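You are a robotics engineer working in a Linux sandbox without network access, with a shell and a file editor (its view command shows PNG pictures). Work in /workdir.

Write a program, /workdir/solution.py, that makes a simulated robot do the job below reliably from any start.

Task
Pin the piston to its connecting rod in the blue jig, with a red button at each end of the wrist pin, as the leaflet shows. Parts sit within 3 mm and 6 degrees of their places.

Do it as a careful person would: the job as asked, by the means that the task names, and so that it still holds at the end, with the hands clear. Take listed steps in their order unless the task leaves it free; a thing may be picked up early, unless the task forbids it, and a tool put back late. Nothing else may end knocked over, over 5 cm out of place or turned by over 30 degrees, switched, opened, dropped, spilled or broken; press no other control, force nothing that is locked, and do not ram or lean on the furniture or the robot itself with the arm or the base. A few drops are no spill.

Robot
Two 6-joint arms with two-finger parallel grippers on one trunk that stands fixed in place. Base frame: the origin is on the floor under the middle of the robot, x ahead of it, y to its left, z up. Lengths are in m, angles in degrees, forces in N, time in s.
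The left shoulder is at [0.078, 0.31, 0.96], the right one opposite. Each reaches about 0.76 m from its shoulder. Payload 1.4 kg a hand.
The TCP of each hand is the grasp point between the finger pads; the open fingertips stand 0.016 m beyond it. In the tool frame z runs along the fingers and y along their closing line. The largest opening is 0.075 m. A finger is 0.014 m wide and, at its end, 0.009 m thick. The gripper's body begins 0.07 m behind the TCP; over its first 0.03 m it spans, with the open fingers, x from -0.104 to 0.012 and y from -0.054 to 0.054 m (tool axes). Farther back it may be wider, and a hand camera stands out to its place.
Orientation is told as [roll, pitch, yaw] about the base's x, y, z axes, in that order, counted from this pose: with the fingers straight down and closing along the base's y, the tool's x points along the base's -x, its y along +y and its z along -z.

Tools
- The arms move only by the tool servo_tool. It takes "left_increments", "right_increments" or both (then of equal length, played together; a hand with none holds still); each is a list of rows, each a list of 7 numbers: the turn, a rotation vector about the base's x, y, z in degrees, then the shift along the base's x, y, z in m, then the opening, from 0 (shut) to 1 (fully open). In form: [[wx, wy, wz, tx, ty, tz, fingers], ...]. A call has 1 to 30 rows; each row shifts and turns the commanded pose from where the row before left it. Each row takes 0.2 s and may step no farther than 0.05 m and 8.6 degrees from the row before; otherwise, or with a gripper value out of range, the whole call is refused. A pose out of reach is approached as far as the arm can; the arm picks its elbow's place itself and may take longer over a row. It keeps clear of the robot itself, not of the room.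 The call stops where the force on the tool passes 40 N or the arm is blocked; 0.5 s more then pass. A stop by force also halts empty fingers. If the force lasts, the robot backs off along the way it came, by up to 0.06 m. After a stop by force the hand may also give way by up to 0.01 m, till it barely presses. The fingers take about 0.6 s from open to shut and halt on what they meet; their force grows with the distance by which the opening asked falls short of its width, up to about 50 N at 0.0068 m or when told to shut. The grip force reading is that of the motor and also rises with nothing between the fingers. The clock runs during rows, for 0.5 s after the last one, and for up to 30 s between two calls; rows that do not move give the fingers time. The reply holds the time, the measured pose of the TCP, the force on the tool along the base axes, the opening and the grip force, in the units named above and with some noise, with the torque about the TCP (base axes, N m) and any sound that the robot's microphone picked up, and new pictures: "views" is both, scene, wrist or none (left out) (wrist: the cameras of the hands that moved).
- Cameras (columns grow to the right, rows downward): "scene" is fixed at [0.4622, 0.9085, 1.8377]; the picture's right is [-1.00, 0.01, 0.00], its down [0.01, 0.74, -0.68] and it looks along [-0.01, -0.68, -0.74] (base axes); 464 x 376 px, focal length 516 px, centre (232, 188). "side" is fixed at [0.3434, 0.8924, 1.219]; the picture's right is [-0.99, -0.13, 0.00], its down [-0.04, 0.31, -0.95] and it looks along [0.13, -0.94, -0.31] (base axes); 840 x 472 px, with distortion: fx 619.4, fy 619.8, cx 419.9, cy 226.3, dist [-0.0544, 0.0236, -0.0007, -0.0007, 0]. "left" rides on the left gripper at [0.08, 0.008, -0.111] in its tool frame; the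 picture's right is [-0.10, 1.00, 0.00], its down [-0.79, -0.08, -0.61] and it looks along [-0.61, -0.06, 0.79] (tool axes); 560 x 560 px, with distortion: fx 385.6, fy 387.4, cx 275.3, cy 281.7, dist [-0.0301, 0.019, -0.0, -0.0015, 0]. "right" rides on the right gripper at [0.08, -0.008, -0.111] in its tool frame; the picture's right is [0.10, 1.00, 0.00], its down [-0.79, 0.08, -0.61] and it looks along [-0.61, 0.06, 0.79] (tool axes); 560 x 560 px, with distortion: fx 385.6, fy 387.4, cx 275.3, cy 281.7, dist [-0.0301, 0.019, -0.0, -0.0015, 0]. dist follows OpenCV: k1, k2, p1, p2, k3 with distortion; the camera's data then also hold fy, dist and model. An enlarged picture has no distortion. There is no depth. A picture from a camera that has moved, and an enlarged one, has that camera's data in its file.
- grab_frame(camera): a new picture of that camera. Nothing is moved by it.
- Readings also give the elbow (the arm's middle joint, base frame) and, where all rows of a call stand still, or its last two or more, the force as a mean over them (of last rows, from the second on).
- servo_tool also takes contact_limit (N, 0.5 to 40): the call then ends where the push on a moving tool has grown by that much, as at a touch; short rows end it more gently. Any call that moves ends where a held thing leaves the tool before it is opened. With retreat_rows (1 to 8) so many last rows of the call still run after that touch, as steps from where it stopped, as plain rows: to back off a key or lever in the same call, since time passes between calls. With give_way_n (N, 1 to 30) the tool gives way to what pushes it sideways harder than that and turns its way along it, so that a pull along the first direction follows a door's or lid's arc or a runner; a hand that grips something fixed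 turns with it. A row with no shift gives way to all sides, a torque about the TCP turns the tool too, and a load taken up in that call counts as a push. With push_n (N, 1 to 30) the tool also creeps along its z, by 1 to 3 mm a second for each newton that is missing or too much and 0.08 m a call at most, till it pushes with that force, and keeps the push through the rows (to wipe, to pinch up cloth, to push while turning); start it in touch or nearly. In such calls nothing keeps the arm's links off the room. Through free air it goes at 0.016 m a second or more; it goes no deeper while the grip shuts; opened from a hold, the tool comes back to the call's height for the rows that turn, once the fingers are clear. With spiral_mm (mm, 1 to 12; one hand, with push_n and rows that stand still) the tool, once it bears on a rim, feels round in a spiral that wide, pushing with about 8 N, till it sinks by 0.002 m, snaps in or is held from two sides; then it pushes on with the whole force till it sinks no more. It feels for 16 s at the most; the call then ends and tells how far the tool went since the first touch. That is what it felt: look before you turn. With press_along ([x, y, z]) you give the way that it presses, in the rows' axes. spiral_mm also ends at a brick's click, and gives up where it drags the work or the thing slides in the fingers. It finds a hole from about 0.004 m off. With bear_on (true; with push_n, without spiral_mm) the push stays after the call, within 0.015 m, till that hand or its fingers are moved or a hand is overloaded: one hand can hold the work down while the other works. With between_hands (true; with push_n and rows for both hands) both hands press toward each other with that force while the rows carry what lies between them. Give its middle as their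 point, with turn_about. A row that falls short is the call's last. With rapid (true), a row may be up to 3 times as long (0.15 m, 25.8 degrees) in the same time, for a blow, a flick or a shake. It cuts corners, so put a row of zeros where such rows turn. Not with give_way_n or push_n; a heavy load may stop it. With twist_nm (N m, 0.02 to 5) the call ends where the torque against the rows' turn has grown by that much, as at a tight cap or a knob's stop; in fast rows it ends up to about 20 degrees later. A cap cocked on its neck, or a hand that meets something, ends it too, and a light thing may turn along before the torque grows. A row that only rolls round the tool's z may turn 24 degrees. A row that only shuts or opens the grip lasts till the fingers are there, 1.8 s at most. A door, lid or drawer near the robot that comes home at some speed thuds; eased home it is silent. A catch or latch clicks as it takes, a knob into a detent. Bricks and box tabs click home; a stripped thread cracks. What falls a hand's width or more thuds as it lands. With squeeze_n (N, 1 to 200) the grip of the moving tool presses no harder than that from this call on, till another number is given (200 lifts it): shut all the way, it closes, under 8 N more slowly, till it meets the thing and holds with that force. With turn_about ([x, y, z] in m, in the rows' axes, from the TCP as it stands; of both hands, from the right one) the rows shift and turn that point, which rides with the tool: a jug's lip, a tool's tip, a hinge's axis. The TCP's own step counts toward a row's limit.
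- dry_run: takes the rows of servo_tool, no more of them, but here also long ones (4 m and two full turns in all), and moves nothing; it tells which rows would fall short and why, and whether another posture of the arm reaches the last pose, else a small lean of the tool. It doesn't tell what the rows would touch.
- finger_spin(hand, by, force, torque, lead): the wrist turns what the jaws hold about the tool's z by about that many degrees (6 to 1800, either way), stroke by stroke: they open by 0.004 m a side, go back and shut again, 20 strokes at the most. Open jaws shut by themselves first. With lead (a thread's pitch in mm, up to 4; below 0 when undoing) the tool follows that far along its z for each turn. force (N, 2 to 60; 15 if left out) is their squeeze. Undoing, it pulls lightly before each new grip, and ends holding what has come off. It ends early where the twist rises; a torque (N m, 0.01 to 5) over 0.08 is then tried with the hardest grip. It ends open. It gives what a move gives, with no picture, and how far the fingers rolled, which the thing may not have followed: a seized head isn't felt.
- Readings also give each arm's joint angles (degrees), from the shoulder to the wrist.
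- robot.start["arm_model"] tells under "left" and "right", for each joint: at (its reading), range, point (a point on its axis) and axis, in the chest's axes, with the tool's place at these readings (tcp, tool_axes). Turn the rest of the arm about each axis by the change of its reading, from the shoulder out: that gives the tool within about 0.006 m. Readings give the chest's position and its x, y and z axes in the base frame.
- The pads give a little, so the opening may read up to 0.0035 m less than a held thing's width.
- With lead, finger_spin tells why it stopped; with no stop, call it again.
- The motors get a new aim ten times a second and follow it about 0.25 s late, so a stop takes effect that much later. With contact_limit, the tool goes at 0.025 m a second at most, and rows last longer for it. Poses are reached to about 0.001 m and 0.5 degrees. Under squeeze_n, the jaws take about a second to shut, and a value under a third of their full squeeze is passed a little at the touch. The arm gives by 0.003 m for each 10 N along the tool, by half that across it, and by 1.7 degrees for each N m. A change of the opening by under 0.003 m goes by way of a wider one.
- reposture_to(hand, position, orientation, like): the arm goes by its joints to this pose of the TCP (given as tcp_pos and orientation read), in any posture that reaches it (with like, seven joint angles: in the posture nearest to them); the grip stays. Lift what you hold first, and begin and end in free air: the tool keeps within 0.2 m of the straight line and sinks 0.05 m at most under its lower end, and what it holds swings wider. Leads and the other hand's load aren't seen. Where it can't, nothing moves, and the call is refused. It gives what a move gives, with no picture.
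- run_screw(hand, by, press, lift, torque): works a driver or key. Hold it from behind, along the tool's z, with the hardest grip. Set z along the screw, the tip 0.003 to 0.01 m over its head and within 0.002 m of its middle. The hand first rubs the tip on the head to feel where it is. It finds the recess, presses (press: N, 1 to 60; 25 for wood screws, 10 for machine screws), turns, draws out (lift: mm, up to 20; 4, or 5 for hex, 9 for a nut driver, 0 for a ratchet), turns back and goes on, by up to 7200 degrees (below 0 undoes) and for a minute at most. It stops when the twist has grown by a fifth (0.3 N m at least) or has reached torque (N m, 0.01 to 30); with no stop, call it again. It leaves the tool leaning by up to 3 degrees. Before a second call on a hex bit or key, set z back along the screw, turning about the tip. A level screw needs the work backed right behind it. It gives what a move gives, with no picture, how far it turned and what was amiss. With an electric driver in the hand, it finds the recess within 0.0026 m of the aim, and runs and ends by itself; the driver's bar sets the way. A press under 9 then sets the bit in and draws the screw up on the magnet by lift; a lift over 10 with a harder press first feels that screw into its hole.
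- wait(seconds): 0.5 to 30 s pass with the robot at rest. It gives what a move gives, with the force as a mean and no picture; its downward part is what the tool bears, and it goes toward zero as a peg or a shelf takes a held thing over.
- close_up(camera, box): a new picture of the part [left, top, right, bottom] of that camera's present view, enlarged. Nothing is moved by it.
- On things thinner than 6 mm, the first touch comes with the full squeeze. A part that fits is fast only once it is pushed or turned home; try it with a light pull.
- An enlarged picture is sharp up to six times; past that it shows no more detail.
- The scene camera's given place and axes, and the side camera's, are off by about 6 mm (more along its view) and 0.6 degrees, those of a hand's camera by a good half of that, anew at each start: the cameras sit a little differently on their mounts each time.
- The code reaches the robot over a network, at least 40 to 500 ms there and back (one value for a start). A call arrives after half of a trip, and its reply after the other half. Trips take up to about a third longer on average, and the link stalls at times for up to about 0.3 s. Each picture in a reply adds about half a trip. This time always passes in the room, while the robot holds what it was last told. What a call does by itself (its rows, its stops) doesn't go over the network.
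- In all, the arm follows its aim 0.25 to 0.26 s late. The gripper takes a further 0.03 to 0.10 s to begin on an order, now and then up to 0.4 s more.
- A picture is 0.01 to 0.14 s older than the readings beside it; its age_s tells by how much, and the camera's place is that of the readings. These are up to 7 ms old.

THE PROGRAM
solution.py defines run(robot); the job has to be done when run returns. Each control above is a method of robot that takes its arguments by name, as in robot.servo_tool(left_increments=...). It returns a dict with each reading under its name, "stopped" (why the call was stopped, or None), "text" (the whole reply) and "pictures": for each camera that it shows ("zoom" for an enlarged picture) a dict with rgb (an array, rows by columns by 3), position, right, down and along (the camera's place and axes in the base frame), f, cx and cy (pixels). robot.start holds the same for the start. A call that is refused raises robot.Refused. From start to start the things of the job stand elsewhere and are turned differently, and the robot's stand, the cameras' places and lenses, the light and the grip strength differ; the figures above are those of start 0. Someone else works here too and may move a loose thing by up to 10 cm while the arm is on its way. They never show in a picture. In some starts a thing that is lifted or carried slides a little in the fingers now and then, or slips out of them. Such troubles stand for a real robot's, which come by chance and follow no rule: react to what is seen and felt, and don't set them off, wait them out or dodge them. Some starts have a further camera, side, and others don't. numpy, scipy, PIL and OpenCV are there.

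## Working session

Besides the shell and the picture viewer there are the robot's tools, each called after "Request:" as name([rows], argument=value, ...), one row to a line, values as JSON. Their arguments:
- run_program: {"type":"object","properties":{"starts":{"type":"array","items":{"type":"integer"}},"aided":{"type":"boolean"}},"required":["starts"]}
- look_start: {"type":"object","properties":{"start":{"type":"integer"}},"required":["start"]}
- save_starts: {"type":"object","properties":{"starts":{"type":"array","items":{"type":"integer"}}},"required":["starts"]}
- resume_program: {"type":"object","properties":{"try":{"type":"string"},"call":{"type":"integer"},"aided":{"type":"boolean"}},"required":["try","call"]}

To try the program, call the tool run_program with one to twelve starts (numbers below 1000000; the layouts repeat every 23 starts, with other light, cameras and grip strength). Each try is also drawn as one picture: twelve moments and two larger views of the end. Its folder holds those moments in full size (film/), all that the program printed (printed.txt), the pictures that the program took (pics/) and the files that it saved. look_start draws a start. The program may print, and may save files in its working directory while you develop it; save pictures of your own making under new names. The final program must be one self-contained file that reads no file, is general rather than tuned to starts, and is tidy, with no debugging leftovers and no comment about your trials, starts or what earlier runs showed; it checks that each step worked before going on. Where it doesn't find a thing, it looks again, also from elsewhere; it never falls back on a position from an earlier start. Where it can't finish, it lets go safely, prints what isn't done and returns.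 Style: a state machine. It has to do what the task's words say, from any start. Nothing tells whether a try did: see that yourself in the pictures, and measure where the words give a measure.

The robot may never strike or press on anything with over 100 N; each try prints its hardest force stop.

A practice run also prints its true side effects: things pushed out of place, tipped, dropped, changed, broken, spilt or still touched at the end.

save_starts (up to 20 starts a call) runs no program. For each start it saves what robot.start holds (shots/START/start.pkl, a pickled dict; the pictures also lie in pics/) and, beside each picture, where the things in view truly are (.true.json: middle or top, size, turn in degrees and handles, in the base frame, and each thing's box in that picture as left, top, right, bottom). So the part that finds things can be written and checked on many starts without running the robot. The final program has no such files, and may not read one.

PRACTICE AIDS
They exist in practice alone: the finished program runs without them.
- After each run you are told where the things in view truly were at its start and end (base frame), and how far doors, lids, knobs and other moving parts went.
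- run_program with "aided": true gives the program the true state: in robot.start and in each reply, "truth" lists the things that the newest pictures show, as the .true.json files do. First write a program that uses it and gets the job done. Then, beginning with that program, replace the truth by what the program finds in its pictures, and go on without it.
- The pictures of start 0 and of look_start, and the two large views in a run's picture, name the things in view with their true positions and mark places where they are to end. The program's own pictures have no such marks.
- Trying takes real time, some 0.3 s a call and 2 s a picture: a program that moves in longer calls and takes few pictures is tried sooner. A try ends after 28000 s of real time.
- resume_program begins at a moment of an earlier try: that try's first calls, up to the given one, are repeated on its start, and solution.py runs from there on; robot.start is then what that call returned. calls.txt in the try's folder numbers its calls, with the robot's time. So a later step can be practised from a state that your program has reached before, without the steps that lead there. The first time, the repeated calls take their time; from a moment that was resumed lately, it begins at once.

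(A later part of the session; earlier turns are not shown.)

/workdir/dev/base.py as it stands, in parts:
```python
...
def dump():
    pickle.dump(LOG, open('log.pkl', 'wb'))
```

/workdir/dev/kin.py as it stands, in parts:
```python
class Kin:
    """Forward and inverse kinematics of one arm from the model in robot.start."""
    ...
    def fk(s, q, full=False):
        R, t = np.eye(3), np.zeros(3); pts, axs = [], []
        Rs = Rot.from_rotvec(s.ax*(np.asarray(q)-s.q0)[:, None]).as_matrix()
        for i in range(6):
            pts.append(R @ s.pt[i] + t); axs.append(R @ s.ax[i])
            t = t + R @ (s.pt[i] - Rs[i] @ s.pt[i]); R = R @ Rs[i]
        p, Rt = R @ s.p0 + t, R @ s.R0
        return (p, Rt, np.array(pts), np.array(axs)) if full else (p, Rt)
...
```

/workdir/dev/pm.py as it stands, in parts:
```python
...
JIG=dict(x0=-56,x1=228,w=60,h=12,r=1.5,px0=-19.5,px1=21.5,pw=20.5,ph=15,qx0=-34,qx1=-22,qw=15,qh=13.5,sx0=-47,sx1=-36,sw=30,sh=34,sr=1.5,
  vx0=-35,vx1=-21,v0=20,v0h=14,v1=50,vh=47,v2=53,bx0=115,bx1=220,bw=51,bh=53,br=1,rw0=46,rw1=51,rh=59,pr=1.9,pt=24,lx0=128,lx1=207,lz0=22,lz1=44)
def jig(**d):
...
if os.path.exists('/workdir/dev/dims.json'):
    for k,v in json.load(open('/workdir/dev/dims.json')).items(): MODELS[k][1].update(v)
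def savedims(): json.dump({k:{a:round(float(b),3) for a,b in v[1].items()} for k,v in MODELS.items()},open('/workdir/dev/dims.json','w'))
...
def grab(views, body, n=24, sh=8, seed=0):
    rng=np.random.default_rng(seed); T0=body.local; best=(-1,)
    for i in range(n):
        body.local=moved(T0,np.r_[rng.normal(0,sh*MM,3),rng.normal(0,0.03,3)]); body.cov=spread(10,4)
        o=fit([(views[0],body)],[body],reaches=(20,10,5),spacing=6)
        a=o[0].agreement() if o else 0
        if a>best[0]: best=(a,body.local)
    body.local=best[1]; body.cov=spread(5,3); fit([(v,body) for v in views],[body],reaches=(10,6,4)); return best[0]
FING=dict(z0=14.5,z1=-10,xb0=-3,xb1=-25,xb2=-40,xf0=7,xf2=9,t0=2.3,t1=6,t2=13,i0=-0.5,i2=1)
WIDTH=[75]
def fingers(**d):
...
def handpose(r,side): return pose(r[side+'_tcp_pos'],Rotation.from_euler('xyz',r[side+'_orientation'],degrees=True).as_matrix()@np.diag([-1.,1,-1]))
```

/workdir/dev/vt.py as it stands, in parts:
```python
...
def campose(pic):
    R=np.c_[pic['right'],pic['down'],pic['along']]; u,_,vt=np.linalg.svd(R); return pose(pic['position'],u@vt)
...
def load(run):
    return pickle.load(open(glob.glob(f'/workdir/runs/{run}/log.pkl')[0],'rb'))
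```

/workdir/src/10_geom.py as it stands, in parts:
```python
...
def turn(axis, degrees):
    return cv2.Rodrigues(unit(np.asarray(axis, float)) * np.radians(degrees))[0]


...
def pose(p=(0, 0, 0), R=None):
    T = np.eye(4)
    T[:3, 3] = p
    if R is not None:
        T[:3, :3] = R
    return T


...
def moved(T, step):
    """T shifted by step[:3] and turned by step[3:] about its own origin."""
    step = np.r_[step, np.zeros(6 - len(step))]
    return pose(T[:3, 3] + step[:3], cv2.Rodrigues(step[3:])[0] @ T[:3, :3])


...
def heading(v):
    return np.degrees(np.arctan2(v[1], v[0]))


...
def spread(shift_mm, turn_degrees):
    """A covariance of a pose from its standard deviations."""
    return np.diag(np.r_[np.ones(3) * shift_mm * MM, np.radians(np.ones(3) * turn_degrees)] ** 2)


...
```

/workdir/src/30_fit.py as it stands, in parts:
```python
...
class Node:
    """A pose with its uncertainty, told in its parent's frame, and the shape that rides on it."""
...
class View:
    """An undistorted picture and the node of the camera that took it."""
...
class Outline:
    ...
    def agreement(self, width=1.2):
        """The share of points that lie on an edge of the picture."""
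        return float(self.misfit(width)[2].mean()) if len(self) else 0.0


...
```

```bash
cd /workdir; cat >> dev/pm.py <<'EOF'
def mount(side):
    g=1 if side=='left' else -1
    u,_,vt=np.linalg.svd(np.array([[-0.0977*g,-0.787,-0.6093],[0.9952,-0.077*g,-0.06*g],[0,-0.6122,0.7907]])); return pose([0.0803,0.008*g,-0.1106],u@vt)
EOF
cat > dev/t9.py <<'EOF'
exec(open('/workdir/dev/vt.py').read()); exec(open('/workdir/dev/pm.py').read())
S=jig(**JIG); WIDTH[0]=75; F=fingers(**FING); out={}
for run in ('009_start11','009_start34'):
    log=load(run); st=log[0][2]
    p=st['pictures']['side']; v=View(p,Node(campose(p),None)); J=Node(pose([0.505,0.082,0.73],turn(Z,-91)),None,S); print(grab([v],J,20),J.p)
    J.local=pose([*J.p[:2],0.73],turn(Z,heading(J.T[:3,0]))); rows=[]; corr={'left':np.eye(4),'right':np.eye(4)}
    for n,(tag,rd,r) in enumerate(log[1:]):
        side='right' if tag=='wideR' else 'left'; p=r['pictures'][side]; Tr=handpose(rd,side)
        best=(-1,); rng=np.random.default_rng(0)
        for i in range(30 if n==0 or 'wide' in tag else 2):
            hand=Node(moved(Tr@corr[side],(i>0)*rng.normal(0,1,6)*[.005,.005,.005,.03,.03,.03]),spread(8,3),F); v=View(p,Node(mount(side),None,parent=hand))
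            o=fit([(v,J)],[hand],[hand],reaches=(20,10,5,3)); a=o[0].agreement() if o else 0
            if a>best[0]: best=(a,hand.T)
        T=best[1]; corr[side]=inv(Tr)@T; rows.append((tag,side,rd,T,best[0]))
        if run=='009_start11' or 'wide' in tag:
            C=pose(*rd['cmd']); k=np.array([1e3,1e3,1e3,57.3,57.3,57.3])
            print(tag,'%.2f'%best[0],'true-cmd',np.round(gap(C,T)*k,1),'true-read',np.round(gap(Tr,T)*k,1)) if 'wide' not in tag else None
    out[run]=(st,rows)
    st.pop('pictures')
pickle.dump(out,open('/workdir/dev/calib.pkl','wb'))
EOF
python3 dev/t9.py
cat > dev/t10.py <<'EOF'
exec(open('/workdir/dev/vt.py').read()); exec(open('/workdir/dev/pm.py').read()); Rot=Rotation; exec(open('/workdir/dev/kin.py').read())
from scipy.optimize import least_squares
out=pickle.load(open('/workdir/dev/calib.pkl','rb')); k=np.array([1e3,1e3,1e3,57.3,57.3,57.3])
for run,(st,rows) in out.items():
  for side in ('left','right'):
    K=Kin(st,side); R=[r for r in rows if r[1]==side and 'wide' in r[0] and r[4]>0.55]
    def grav(q):
        p,Rm,pts,ax=K.fk(q,True); m=[(1,(pts[1]+pts[2])/2,1.5),(2,(pts[2]+pts[3])/2,1.0),(3,pts[4],0.45),(4,pts[5],0.4),(5,p+Rm@[-0.04,0,-0.08],0.7)]
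        return np.array([sum(ax[j]@np.cross(c-pts[j],[0,0,-9.81*w]) for i,c,w in m if i>=j) for j in range(6)])
    Q=[np.radians(np.array(r[2][side+'_joint angles'])[K.LIVE]) for r in R]; G=[grav(q) for q in Q]
    for mode in (0,1):
        def res(x):
            e=[]
            for r,q,g in zip(R,Q,G):
                p,Rm=K.fk(q+np.radians(x[:6]+mode*x[6:12]*g)); T=pose(x[15:18]*1e-3)@pose(p,Rm)@pose(x[12:15]*1e-3); e.append(gap(T,r[3])*k*[1,1,1,4,4,4])
            return np.r_[np.ravel(e),x[:6]/2,x[6:12]/1,x[12:15]/3,x[15:18]/8]
        s=least_squares(res,np.zeros(18),loss='soft_l1'); e=s.fun[:-18].reshape(-1,6)/[1,1,1,4,4,4]
        print(run,side,len(R),mode,'rms',e.std(0).round(2),'off',s.x[:6].round(1),'flex',s.x[6:12].round(2),s.x[12:].round(1))
EOF
python3 dev/t10.py
```

```text
Traceback (most recent call last):
  File "/workdir/dev/t9.py", line 1, in <module>
    exec(open('/workdir/dev/vt.py').read()); exec(open('/workdir/dev/pm.py').read())
                                             ~~~~^^^^^^^^^^^^^^^^^^^^^^^^^^^^^^^^^^^
  File "<string>", line 59, in <module>
KeyError: 'fing'
Traceback (most recent call last):
  File "/workdir/dev/t10.py", line 1, in <module>
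    exec(open('/workdir/dev/vt.py').read()); exec(open('/workdir/dev/pm.py').read()); Rot=Rotation; exec(open('/workdir/dev/kin.py').read())
                                             ~~~~^^^^^^^^^^^^^^^^^^^^^^^^^^^^^^^^^^^
  File "<string>", line 59, in <module>
KeyError: 'fing'
```

```bash
cd /workdir; sed -i "s/for k,v in json.load(open('\/workdir\/dev\/dims.json')).items(): MODELS\[k\]\[1\].update(v)/for k,v in json.load(open('\/workdir\/dev\/dims.json')).items(): MODELS.get(k,(0,{}))[1].update(v)/" dev/pm.py; python3 dev/t9.py && python3 dev/t10.py
```

```text
0.8437046317753596 [0.511 0.086 0.743]
p 0.81 true-cmd [-7.   7.6 -0.2  1.9 -2.1 -1. ] true-read [-6.2 10.6 -1.2  2.  -1.4 -1.3]
rep 0.80 true-cmd [-6.8 10.9 -1.9  2.  -1.7 -1. ] true-read [-6.2  9.8 -0.7  2.  -1.2 -1.5]
rep 0.80 true-cmd [-4.7  8.9  1.2  1.8 -2.2 -1. ] true-read [-6.7 10.1 -2.4  1.9 -1.4 -1.3]
rep 0.80 true-cmd [-6.2 11.4 -2.4  2.  -1.8 -1. ] true-read [-7.2 10.1 -2.2  2.  -1.3 -1.4]
rep 0.81 true-cmd [-4.6 12.6  0.1  1.9 -1.9 -1. ] true-read [-6.7 11.  -3.5  2.  -1.3 -1.3]
rep 0.80 true-cmd [-4.4 11.5  1.6  1.8 -2.2 -1. ] true-read [-4.8 10.3 -2.9  2.  -1.1 -1.3]
rep 0.81 true-cmd [-3.4 10.3  0.7  1.8 -2.1 -1. ] true-read [-6.7 10.  -1.9  2.  -1.3 -1.4]
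rep 0.81 true-cmd [-3.5 12.2  0.8  1.9 -2.  -1. ] true-read [-5.6 11.8 -1.9  2.  -1.2 -1.3]
rep 0.81 true-cmd [-3.6 11.2  1.3  1.8 -2.1 -1. ] true-read [-7.2 10.7 -2.2  2.  -1.3 -1.4]
rep 0.81 true-cmd [-4.3 10.6 -1.4  2.  -1.8 -1. ] true-read [-7.  11.  -2.7  2.  -1.4 -1.2]
down 0.80 true-cmd [-4.8 10.9 -0.7  1.9 -1.8 -1.1] true-read [-5.6 11.1 -2.4  1.9 -1.5 -1.2]
down 0.81 true-cmd [-4.2 10.5  0.9  1.9 -2.1 -1. ] true-read [-6.1 11.3 -2.   2.  -1.3 -1.2]
down 0.81 true-cmd [-4.6 10.8  1.4  1.8 -2.1 -1.1] true-read [-5.6 12.  -1.9  2.  -1.3 -1.3]
down 0.81 true-cmd [-4.7 10.8  1.4  1.8 -2.1 -1. ] true-read [-4.9 12.  -2.3  2.  -1.3 -1.3]
down 0.81 true-cmd [-4.8 10.8  1.2  1.8 -2.1 -1.1] true-read [-5.7 11.3 -1.8  1.9 -1.3 -1.3]
down 0.80 true-cmd [-5.  10.9  2.2  1.8 -2.1 -1.1] true-read [-4.8 10.6 -1.3  1.9 -1.3 -1.3]
down 0.79 true-cmd [-5.3 11.   1.9  1.8 -2.  -1.1] true-read [-5.6 11.3 -1.2  2.1 -1.3 -1.2]
down 0.80 true-cmd [-5.  10.9  1.   1.9 -2.  -1.1] true-read [-6.  11.  -1.8  2.1 -1.3 -1.3]
x 0.79 true-cmd [-6.3 11.   0.2  1.9 -1.9 -1.1] true-read [-5.6 10.7 -1.4  2.  -1.4 -1.3]
x 0.78 true-cmd [-7.7 11.2 -1.4  2.  -1.7 -1.1] true-read [-6.3  9.6 -1.5  2.  -1.4 -1.5]
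x 0.79 true-cmd [-8.7 11.3 -1.5  2.  -1.7 -1.1] true-read [-6.4  9.7 -1.6  2.  -1.4 -1.5]
x 0.77 true-cmd [-10.   11.4  -4.3   2.1  -1.4  -1.1] true-read [-6.6 10.7 -1.5  2.  -1.4 -1.4]
x 0.77 true-cmd [-8.9 11.4 -4.2  2.1 -1.4 -1.1] true-read [-6.4 11.2 -1.5  2.  -1.3 -1.4]
x 0.78 true-cmd [-7.9 11.4 -4.2  2.1 -1.4 -1.1] true-read [-6.4 11.2 -1.5  2.  -1.4 -1.4]
x 0.77 true-cmd [-7.5 11.7 -4.5  2.2 -1.3 -1.1] true-read [-5.3 10.8 -2.8  2.1 -1.3 -1.3]
x 0.78 true-cmd [-7.  11.9 -4.   2.3 -1.1 -1.1] true-read [-5.9 12.7 -1.7  1.9 -1.3 -1.3]
x 0.77 true-cmd [-5.9 11.7 -3.8  2.3 -1.1 -1.1] true-read [-5.9 12.7 -1.8  1.9 -1.2 -1.3]
x 0.79 true-cmd [-6.  11.3 -4.   2.4 -0.9 -1.2] true-read [-4.6 12.3 -2.6  2.  -1.3 -1.3]
0.8317125608313284 [0.519 0.086 0.732]
009_start11 left 10 0 rms [0.36 0.62 0.41 0.11 0.12 0.14] off [ 0.2 -0.6  1.1 -0.8  1.4 -2.2] flex [ 0.  0. -0. -0.  0. -0.] [ 1.1 -1.4  0.2 -4.1  6.5 -2.2]
009_start11 left 10 1 rms [0.34 0.63 0.39 0.07 0.1  0.16] off [ 0.2 -0.8  0.1 -0.9  1.4 -2.2] flex [0.   0.01 0.2  0.09 0.27 0.03] [ 1.  -1.5  0.6 -3.9  6.4 -2.1]
009_start11 right 10 0 rms [0.43 0.63 0.37 0.1  0.13 0.17] off [ 0.5  0.3  1.   3.4  0.1 -2.5] flex [-0.  0. -0.  0.  0.  0.] [-2.5 -0.9  4.2 15.5 12.2  0.2]
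009_start11 right 10 1 rms [0.45 0.62 0.37 0.07 0.1  0.17] off [ 0.6  0.9  0.3  3.2  0.1 -2.5] flex [-0.   -0.02  0.    0.38  0.12  0.03] [-2.5 -0.9  5.  13.6 10.8  1.1]
009_start34 left 10 0 rms [0.38 0.76 0.36 0.21 0.12 0.16] off [ 0.4 -0.8  1.3 -0.8  1.3 -2. ] flex [-0. -0. -0.  0.  0.  0.] [-5.2  0.3  8.6  6.3  7.3 -2.8]
009_start34 left 10 1 rms [0.37 0.77 0.38 0.15 0.11 0.18] off [ 0.5 -0.5  0.8 -1.   1.3 -2. ] flex [ 0.   -0.03  0.13 -0.05  0.43  0.04] [-5.3  0.3  9.3  6.4  7.4 -1.3]
009_start34 right 10 0 rms [0.63 0.92 0.34 0.11 0.12 0.13] off [ 0.3 -0.1  1.1  3.6  0.2 -3. ] flex [ 0. -0.  0. -0.  0.  0.] [-8.1  0.3  4.8 23.8 12.9 -4.4]
009_start34 right 10 1 rms [0.65 0.89 0.28 0.08 0.07 0.13] off [ 0.3  1.5  0.1  3.2  0.2 -3. ] flex [-0.   -0.08  0.04  0.34  0.1   0.01] [-8.2  0.3  6.  21.  10.9 -1.3]
```

```bash
cd /workdir && ls && wc -l src/* dev/*.py && cat src/10_geom.py
```

```text
dev
pics
runs
shots
solution.py
src
start0
  174 src/10_geom.py
  181 src/30_fit.py
   31 dev/base.py
   13 dev/e1.py
   16 dev/e2.py
    9 dev/e3.py
   35 dev/e4.py
   27 dev/e5.py
   24 dev/e6.py
   34 dev/kin.py
   22 dev/look.py
  119 dev/pm.py
   11 dev/sheet.py
   20 dev/t1.py
   18 dev/t10.py
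   10 dev/t2.py
    7 dev/t3.py
   16 dev/t4.py
   14 dev/t5.py
   17 dev/t6.py
   10 dev/t7.py
   43 dev/t8.py
   20 dev/t9.py
   36 dev/vt.py
  907 total
import itertools

import cv2
import numpy as np
from scipy.spatial.transform import Rotation

MM = 1e-3
X, Y, Z = np.eye(3)


# ---------------------------------------------------------------- poses

def unit(v):
    return v / np.maximum(np.linalg.norm(v, axis=-1, keepdims=True), 1e-12)


def turn(axis, degrees):
    return cv2.Rodrigues(unit(np.asarray(axis, float)) * np.radians(degrees))[0]


def rotvec(R):
    return Rotation.from_matrix(R).as_rotvec()


def pose(p=(0, 0, 0), R=None):
    T = np.eye(4)
    T[:3, 3] = p
    if R is not None:
        T[:3, :3] = R
    return T


def inv(T):
    return pose(-T[:3, :3].T @ T[:3, 3], T[:3, :3].T)


def apply(T, points):
    return np.asarray(points) @ T[:3, :3].T + T[:3, 3]


def moved(T, step):
    """T shifted by step[:3] and turned by step[3:] about its own origin."""
    step = np.r_[step, np.zeros(6 - len(step))]
    return pose(T[:3, 3] + step[:3], cv2.Rodrigues(step[3:])[0] @ T[:3, :3])


def gap(A, B):
    """The step that takes pose A to pose B."""
    return np.r_[B[:3, 3] - A[:3, 3], rotvec(B[:3, :3] @ A[:3, :3].T)]


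def swing(a, b):
    """The smallest rotation that takes direction a to direction b."""
    axis = np.cross(a, b)
    if np.linalg.norm(axis) < 1e-9:
        return np.eye(3) if a @ b > 0 else turn(np.cross(a, [0.6, 0.48, 0.64]), 180)
    return turn(axis, np.degrees(np.arctan2(np.linalg.norm(axis), a @ b)))


def angle(a, b):
    return np.degrees(np.arccos(np.clip(unit(a) @ unit(b), -1, 1)))


def heading(v):
    return np.degrees(np.arctan2(v[1], v[0]))


def wrap(degrees, period=360):
    return (degrees + period / 2) % period - period / 2


def spread(shift_mm, turn_degrees):
    """A covariance of a pose from its standard deviations."""
    return np.diag(np.r_[np.ones(3) * shift_mm * MM, np.radians(np.ones(3) * turn_degrees)] ** 2)


# ---------------------------------------------------------------- shapes

def circle(r, n=48, centre=(0, 0), span=None):
    a = np.arange(n) * 2 * np.pi / n if span is None else np.radians(np.linspace(*span, n))
    return np.c_[centre[0] + r * np.cos(a), centre[1] + r * np.sin(a)]


def rectangle(x0, x1, y0, y1, r=0.0):
    if r == 0:
        return np.array([[x1, y1], [x0, y1], [x0, y0], [x1, y0]], float)
    corners = rectangle(x0 + r, x1 - r, y0 + r, y1 - r)
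    return np.vstack([circle(r, 4, c, (90 * i, 90 * i + 90)) for i, c in enumerate(corners)])


def ring(outline, level, axis=2):
    return np.insert(np.asarray(outline, float), axis, level, axis=1)


class Shape:
    """Edges for matching pictures and convex solids for hiding and clearance. Built in mm."""

    def __init__(self, skin=-0.3):
        self.skin = skin * MM
        self.edge_list, self.solid_list, self.corner_list = [], [], []

    def loft(self, rings, edges=True, solid=True):
        P = np.array(rings, float) * MM
        Q = np.roll(P, -1, 1)
        area = np.cross(P[0] - P[0].mean(0), Q[0] - P[0].mean(0)).sum(0)
        sign = np.sign(area @ (P[-1].mean(0) - P[0].mean(0)))
        sides = unit(sign * np.cross(Q[1:] - P[:-1], P[1:] - Q[:-1]))
        cap = np.broadcast_to(unit(sign * area), (1, *P.shape[1:]))
        N = np.concatenate([-cap, sides, cap])
        if edges:
            for group in ((P, Q, N[:-1], N[1:]), (P[:-1], P[1:], np.roll(sides, 1, 1), sides)):
                self.edge_list.append(np.stack(group, -2).reshape(-1, 4, 3))
        if solid:
            normals = np.vstack([N[0, :1], N[-1, :1], sides.reshape(-1, 3)])
            self.solid_list.append(np.c_[normals, (P.reshape(-1, 3) @ normals.T).max(0)])
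            self.corner_list.append(P.reshape(-1, 3))
        return self

    def prism(self, outline, low, high, axis=2, **flags):
        return self.loft([ring(outline, low, axis), ring(outline, high, axis)], **flags)

    def box(self, x0, x1, y0, y1, z0, z1, r=0.0, **flags):
        if r == 0:
            return self.prism(rectangle(x0, x1, y0, y1), z0, z1, **flags)
        steps = [(r * (1 - np.sin(a)), r * (1 - np.cos(a))) for a in np.radians([5, 30, 60, 90])]
        levels = [(i, z0 + h) for i, h in steps] + [(i, z1 - h) for i, h in steps[::-1]]
        rings = [ring(rectangle(x0 + i, x1 - i, y0 + i, y1 - i, r - i), z) for i, z in levels]
        i = 0.45 * r
        return self.loft(rings, solid=False).box(x0 + i, x1 - i, y0 + i, y1 - i, z0 + i, z1 - i, edges=False)

    def lathe(self, profile, centre=(0, 0), axis=2, n=48, **flags):
        return self.loft([ring(circle(r, n, centre), h, axis) for r, h in profile], **flags)

    def line(self, points, normals, closed=True):
        """An outline drawn on a face."""
        P = np.array(points, float) * MM
        N = np.broadcast_to(normals, P.shape)
        E = np.stack([P, np.roll(P, -1, 0), N, 0 * N], 1)
        self.edge_list.append(E if closed else E[:-1])
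        return self

    def done(self):
        E = np.concatenate(self.edge_list)
        self.a, self.b, self.n1, self.n2 = E.transpose(1, 0, 2)
        self.drawn = ~self.n2.any(1)
        self.crease = (self.n1 * self.n2).sum(1) < np.cos(np.radians(33))
        self.planes = np.vstack(self.solid_list)
        self.firsts = np.cumsum([0] + [len(s) for s in self.solid_list[:-1]])
        self.corners = np.vstack(self.corner_list)
        self.middle = (self.corners.min(0) + self.corners.max(0)) / 2
        self.radius = np.linalg.norm(self.corners - self.middle, axis=1).max()
        return self

    def distance(self, points):
        """A lower bound of the distance to the solids; negative inside."""
        d = points @ self.planes[:, :3].T - self.planes[:, 3]
        return np.maximum.reduceat(d, self.firsts, 1).min(1)

    def hides(self, points, eye, skin=0.15 * MM):
        """Whether the solids, shrunk by skin, stand between each point and the eye."""
        ray = eye - points
        along = np.clip(((self.middle - points) * ray).sum(1) / (ray * ray).sum(1), 0, 1)
        near = np.linalg.norm(points + along[:, None] * ray - self.middle, axis=1) < self.radius - min(skin, 0)
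        hidden = np.zeros(len(points), bool)
        if near.any():
            planes = self.planes.astype(np.float32)
            a = points[near].astype(np.float32) @ planes[:, :3].T - (planes[:, 3] - np.float32(skin))
            b = (self.planes[:, :3] @ eye - self.planes[:, 3] + skin).astype(np.float32)
            with np.errstate(divide='ignore', invalid='ignore'):
                t = a / (a - b)
            enter = np.maximum.reduceat(np.where(a > 0, np.where(b > 0, 2, t), 0), self.firsts, 1)
            leave = np.minimum.reduceat(np.where((b > 0) & (a <= 0), t, 1), self.firsts, 1)
            hidden[near] = (enter < leave).any(1)
        return hidden
```

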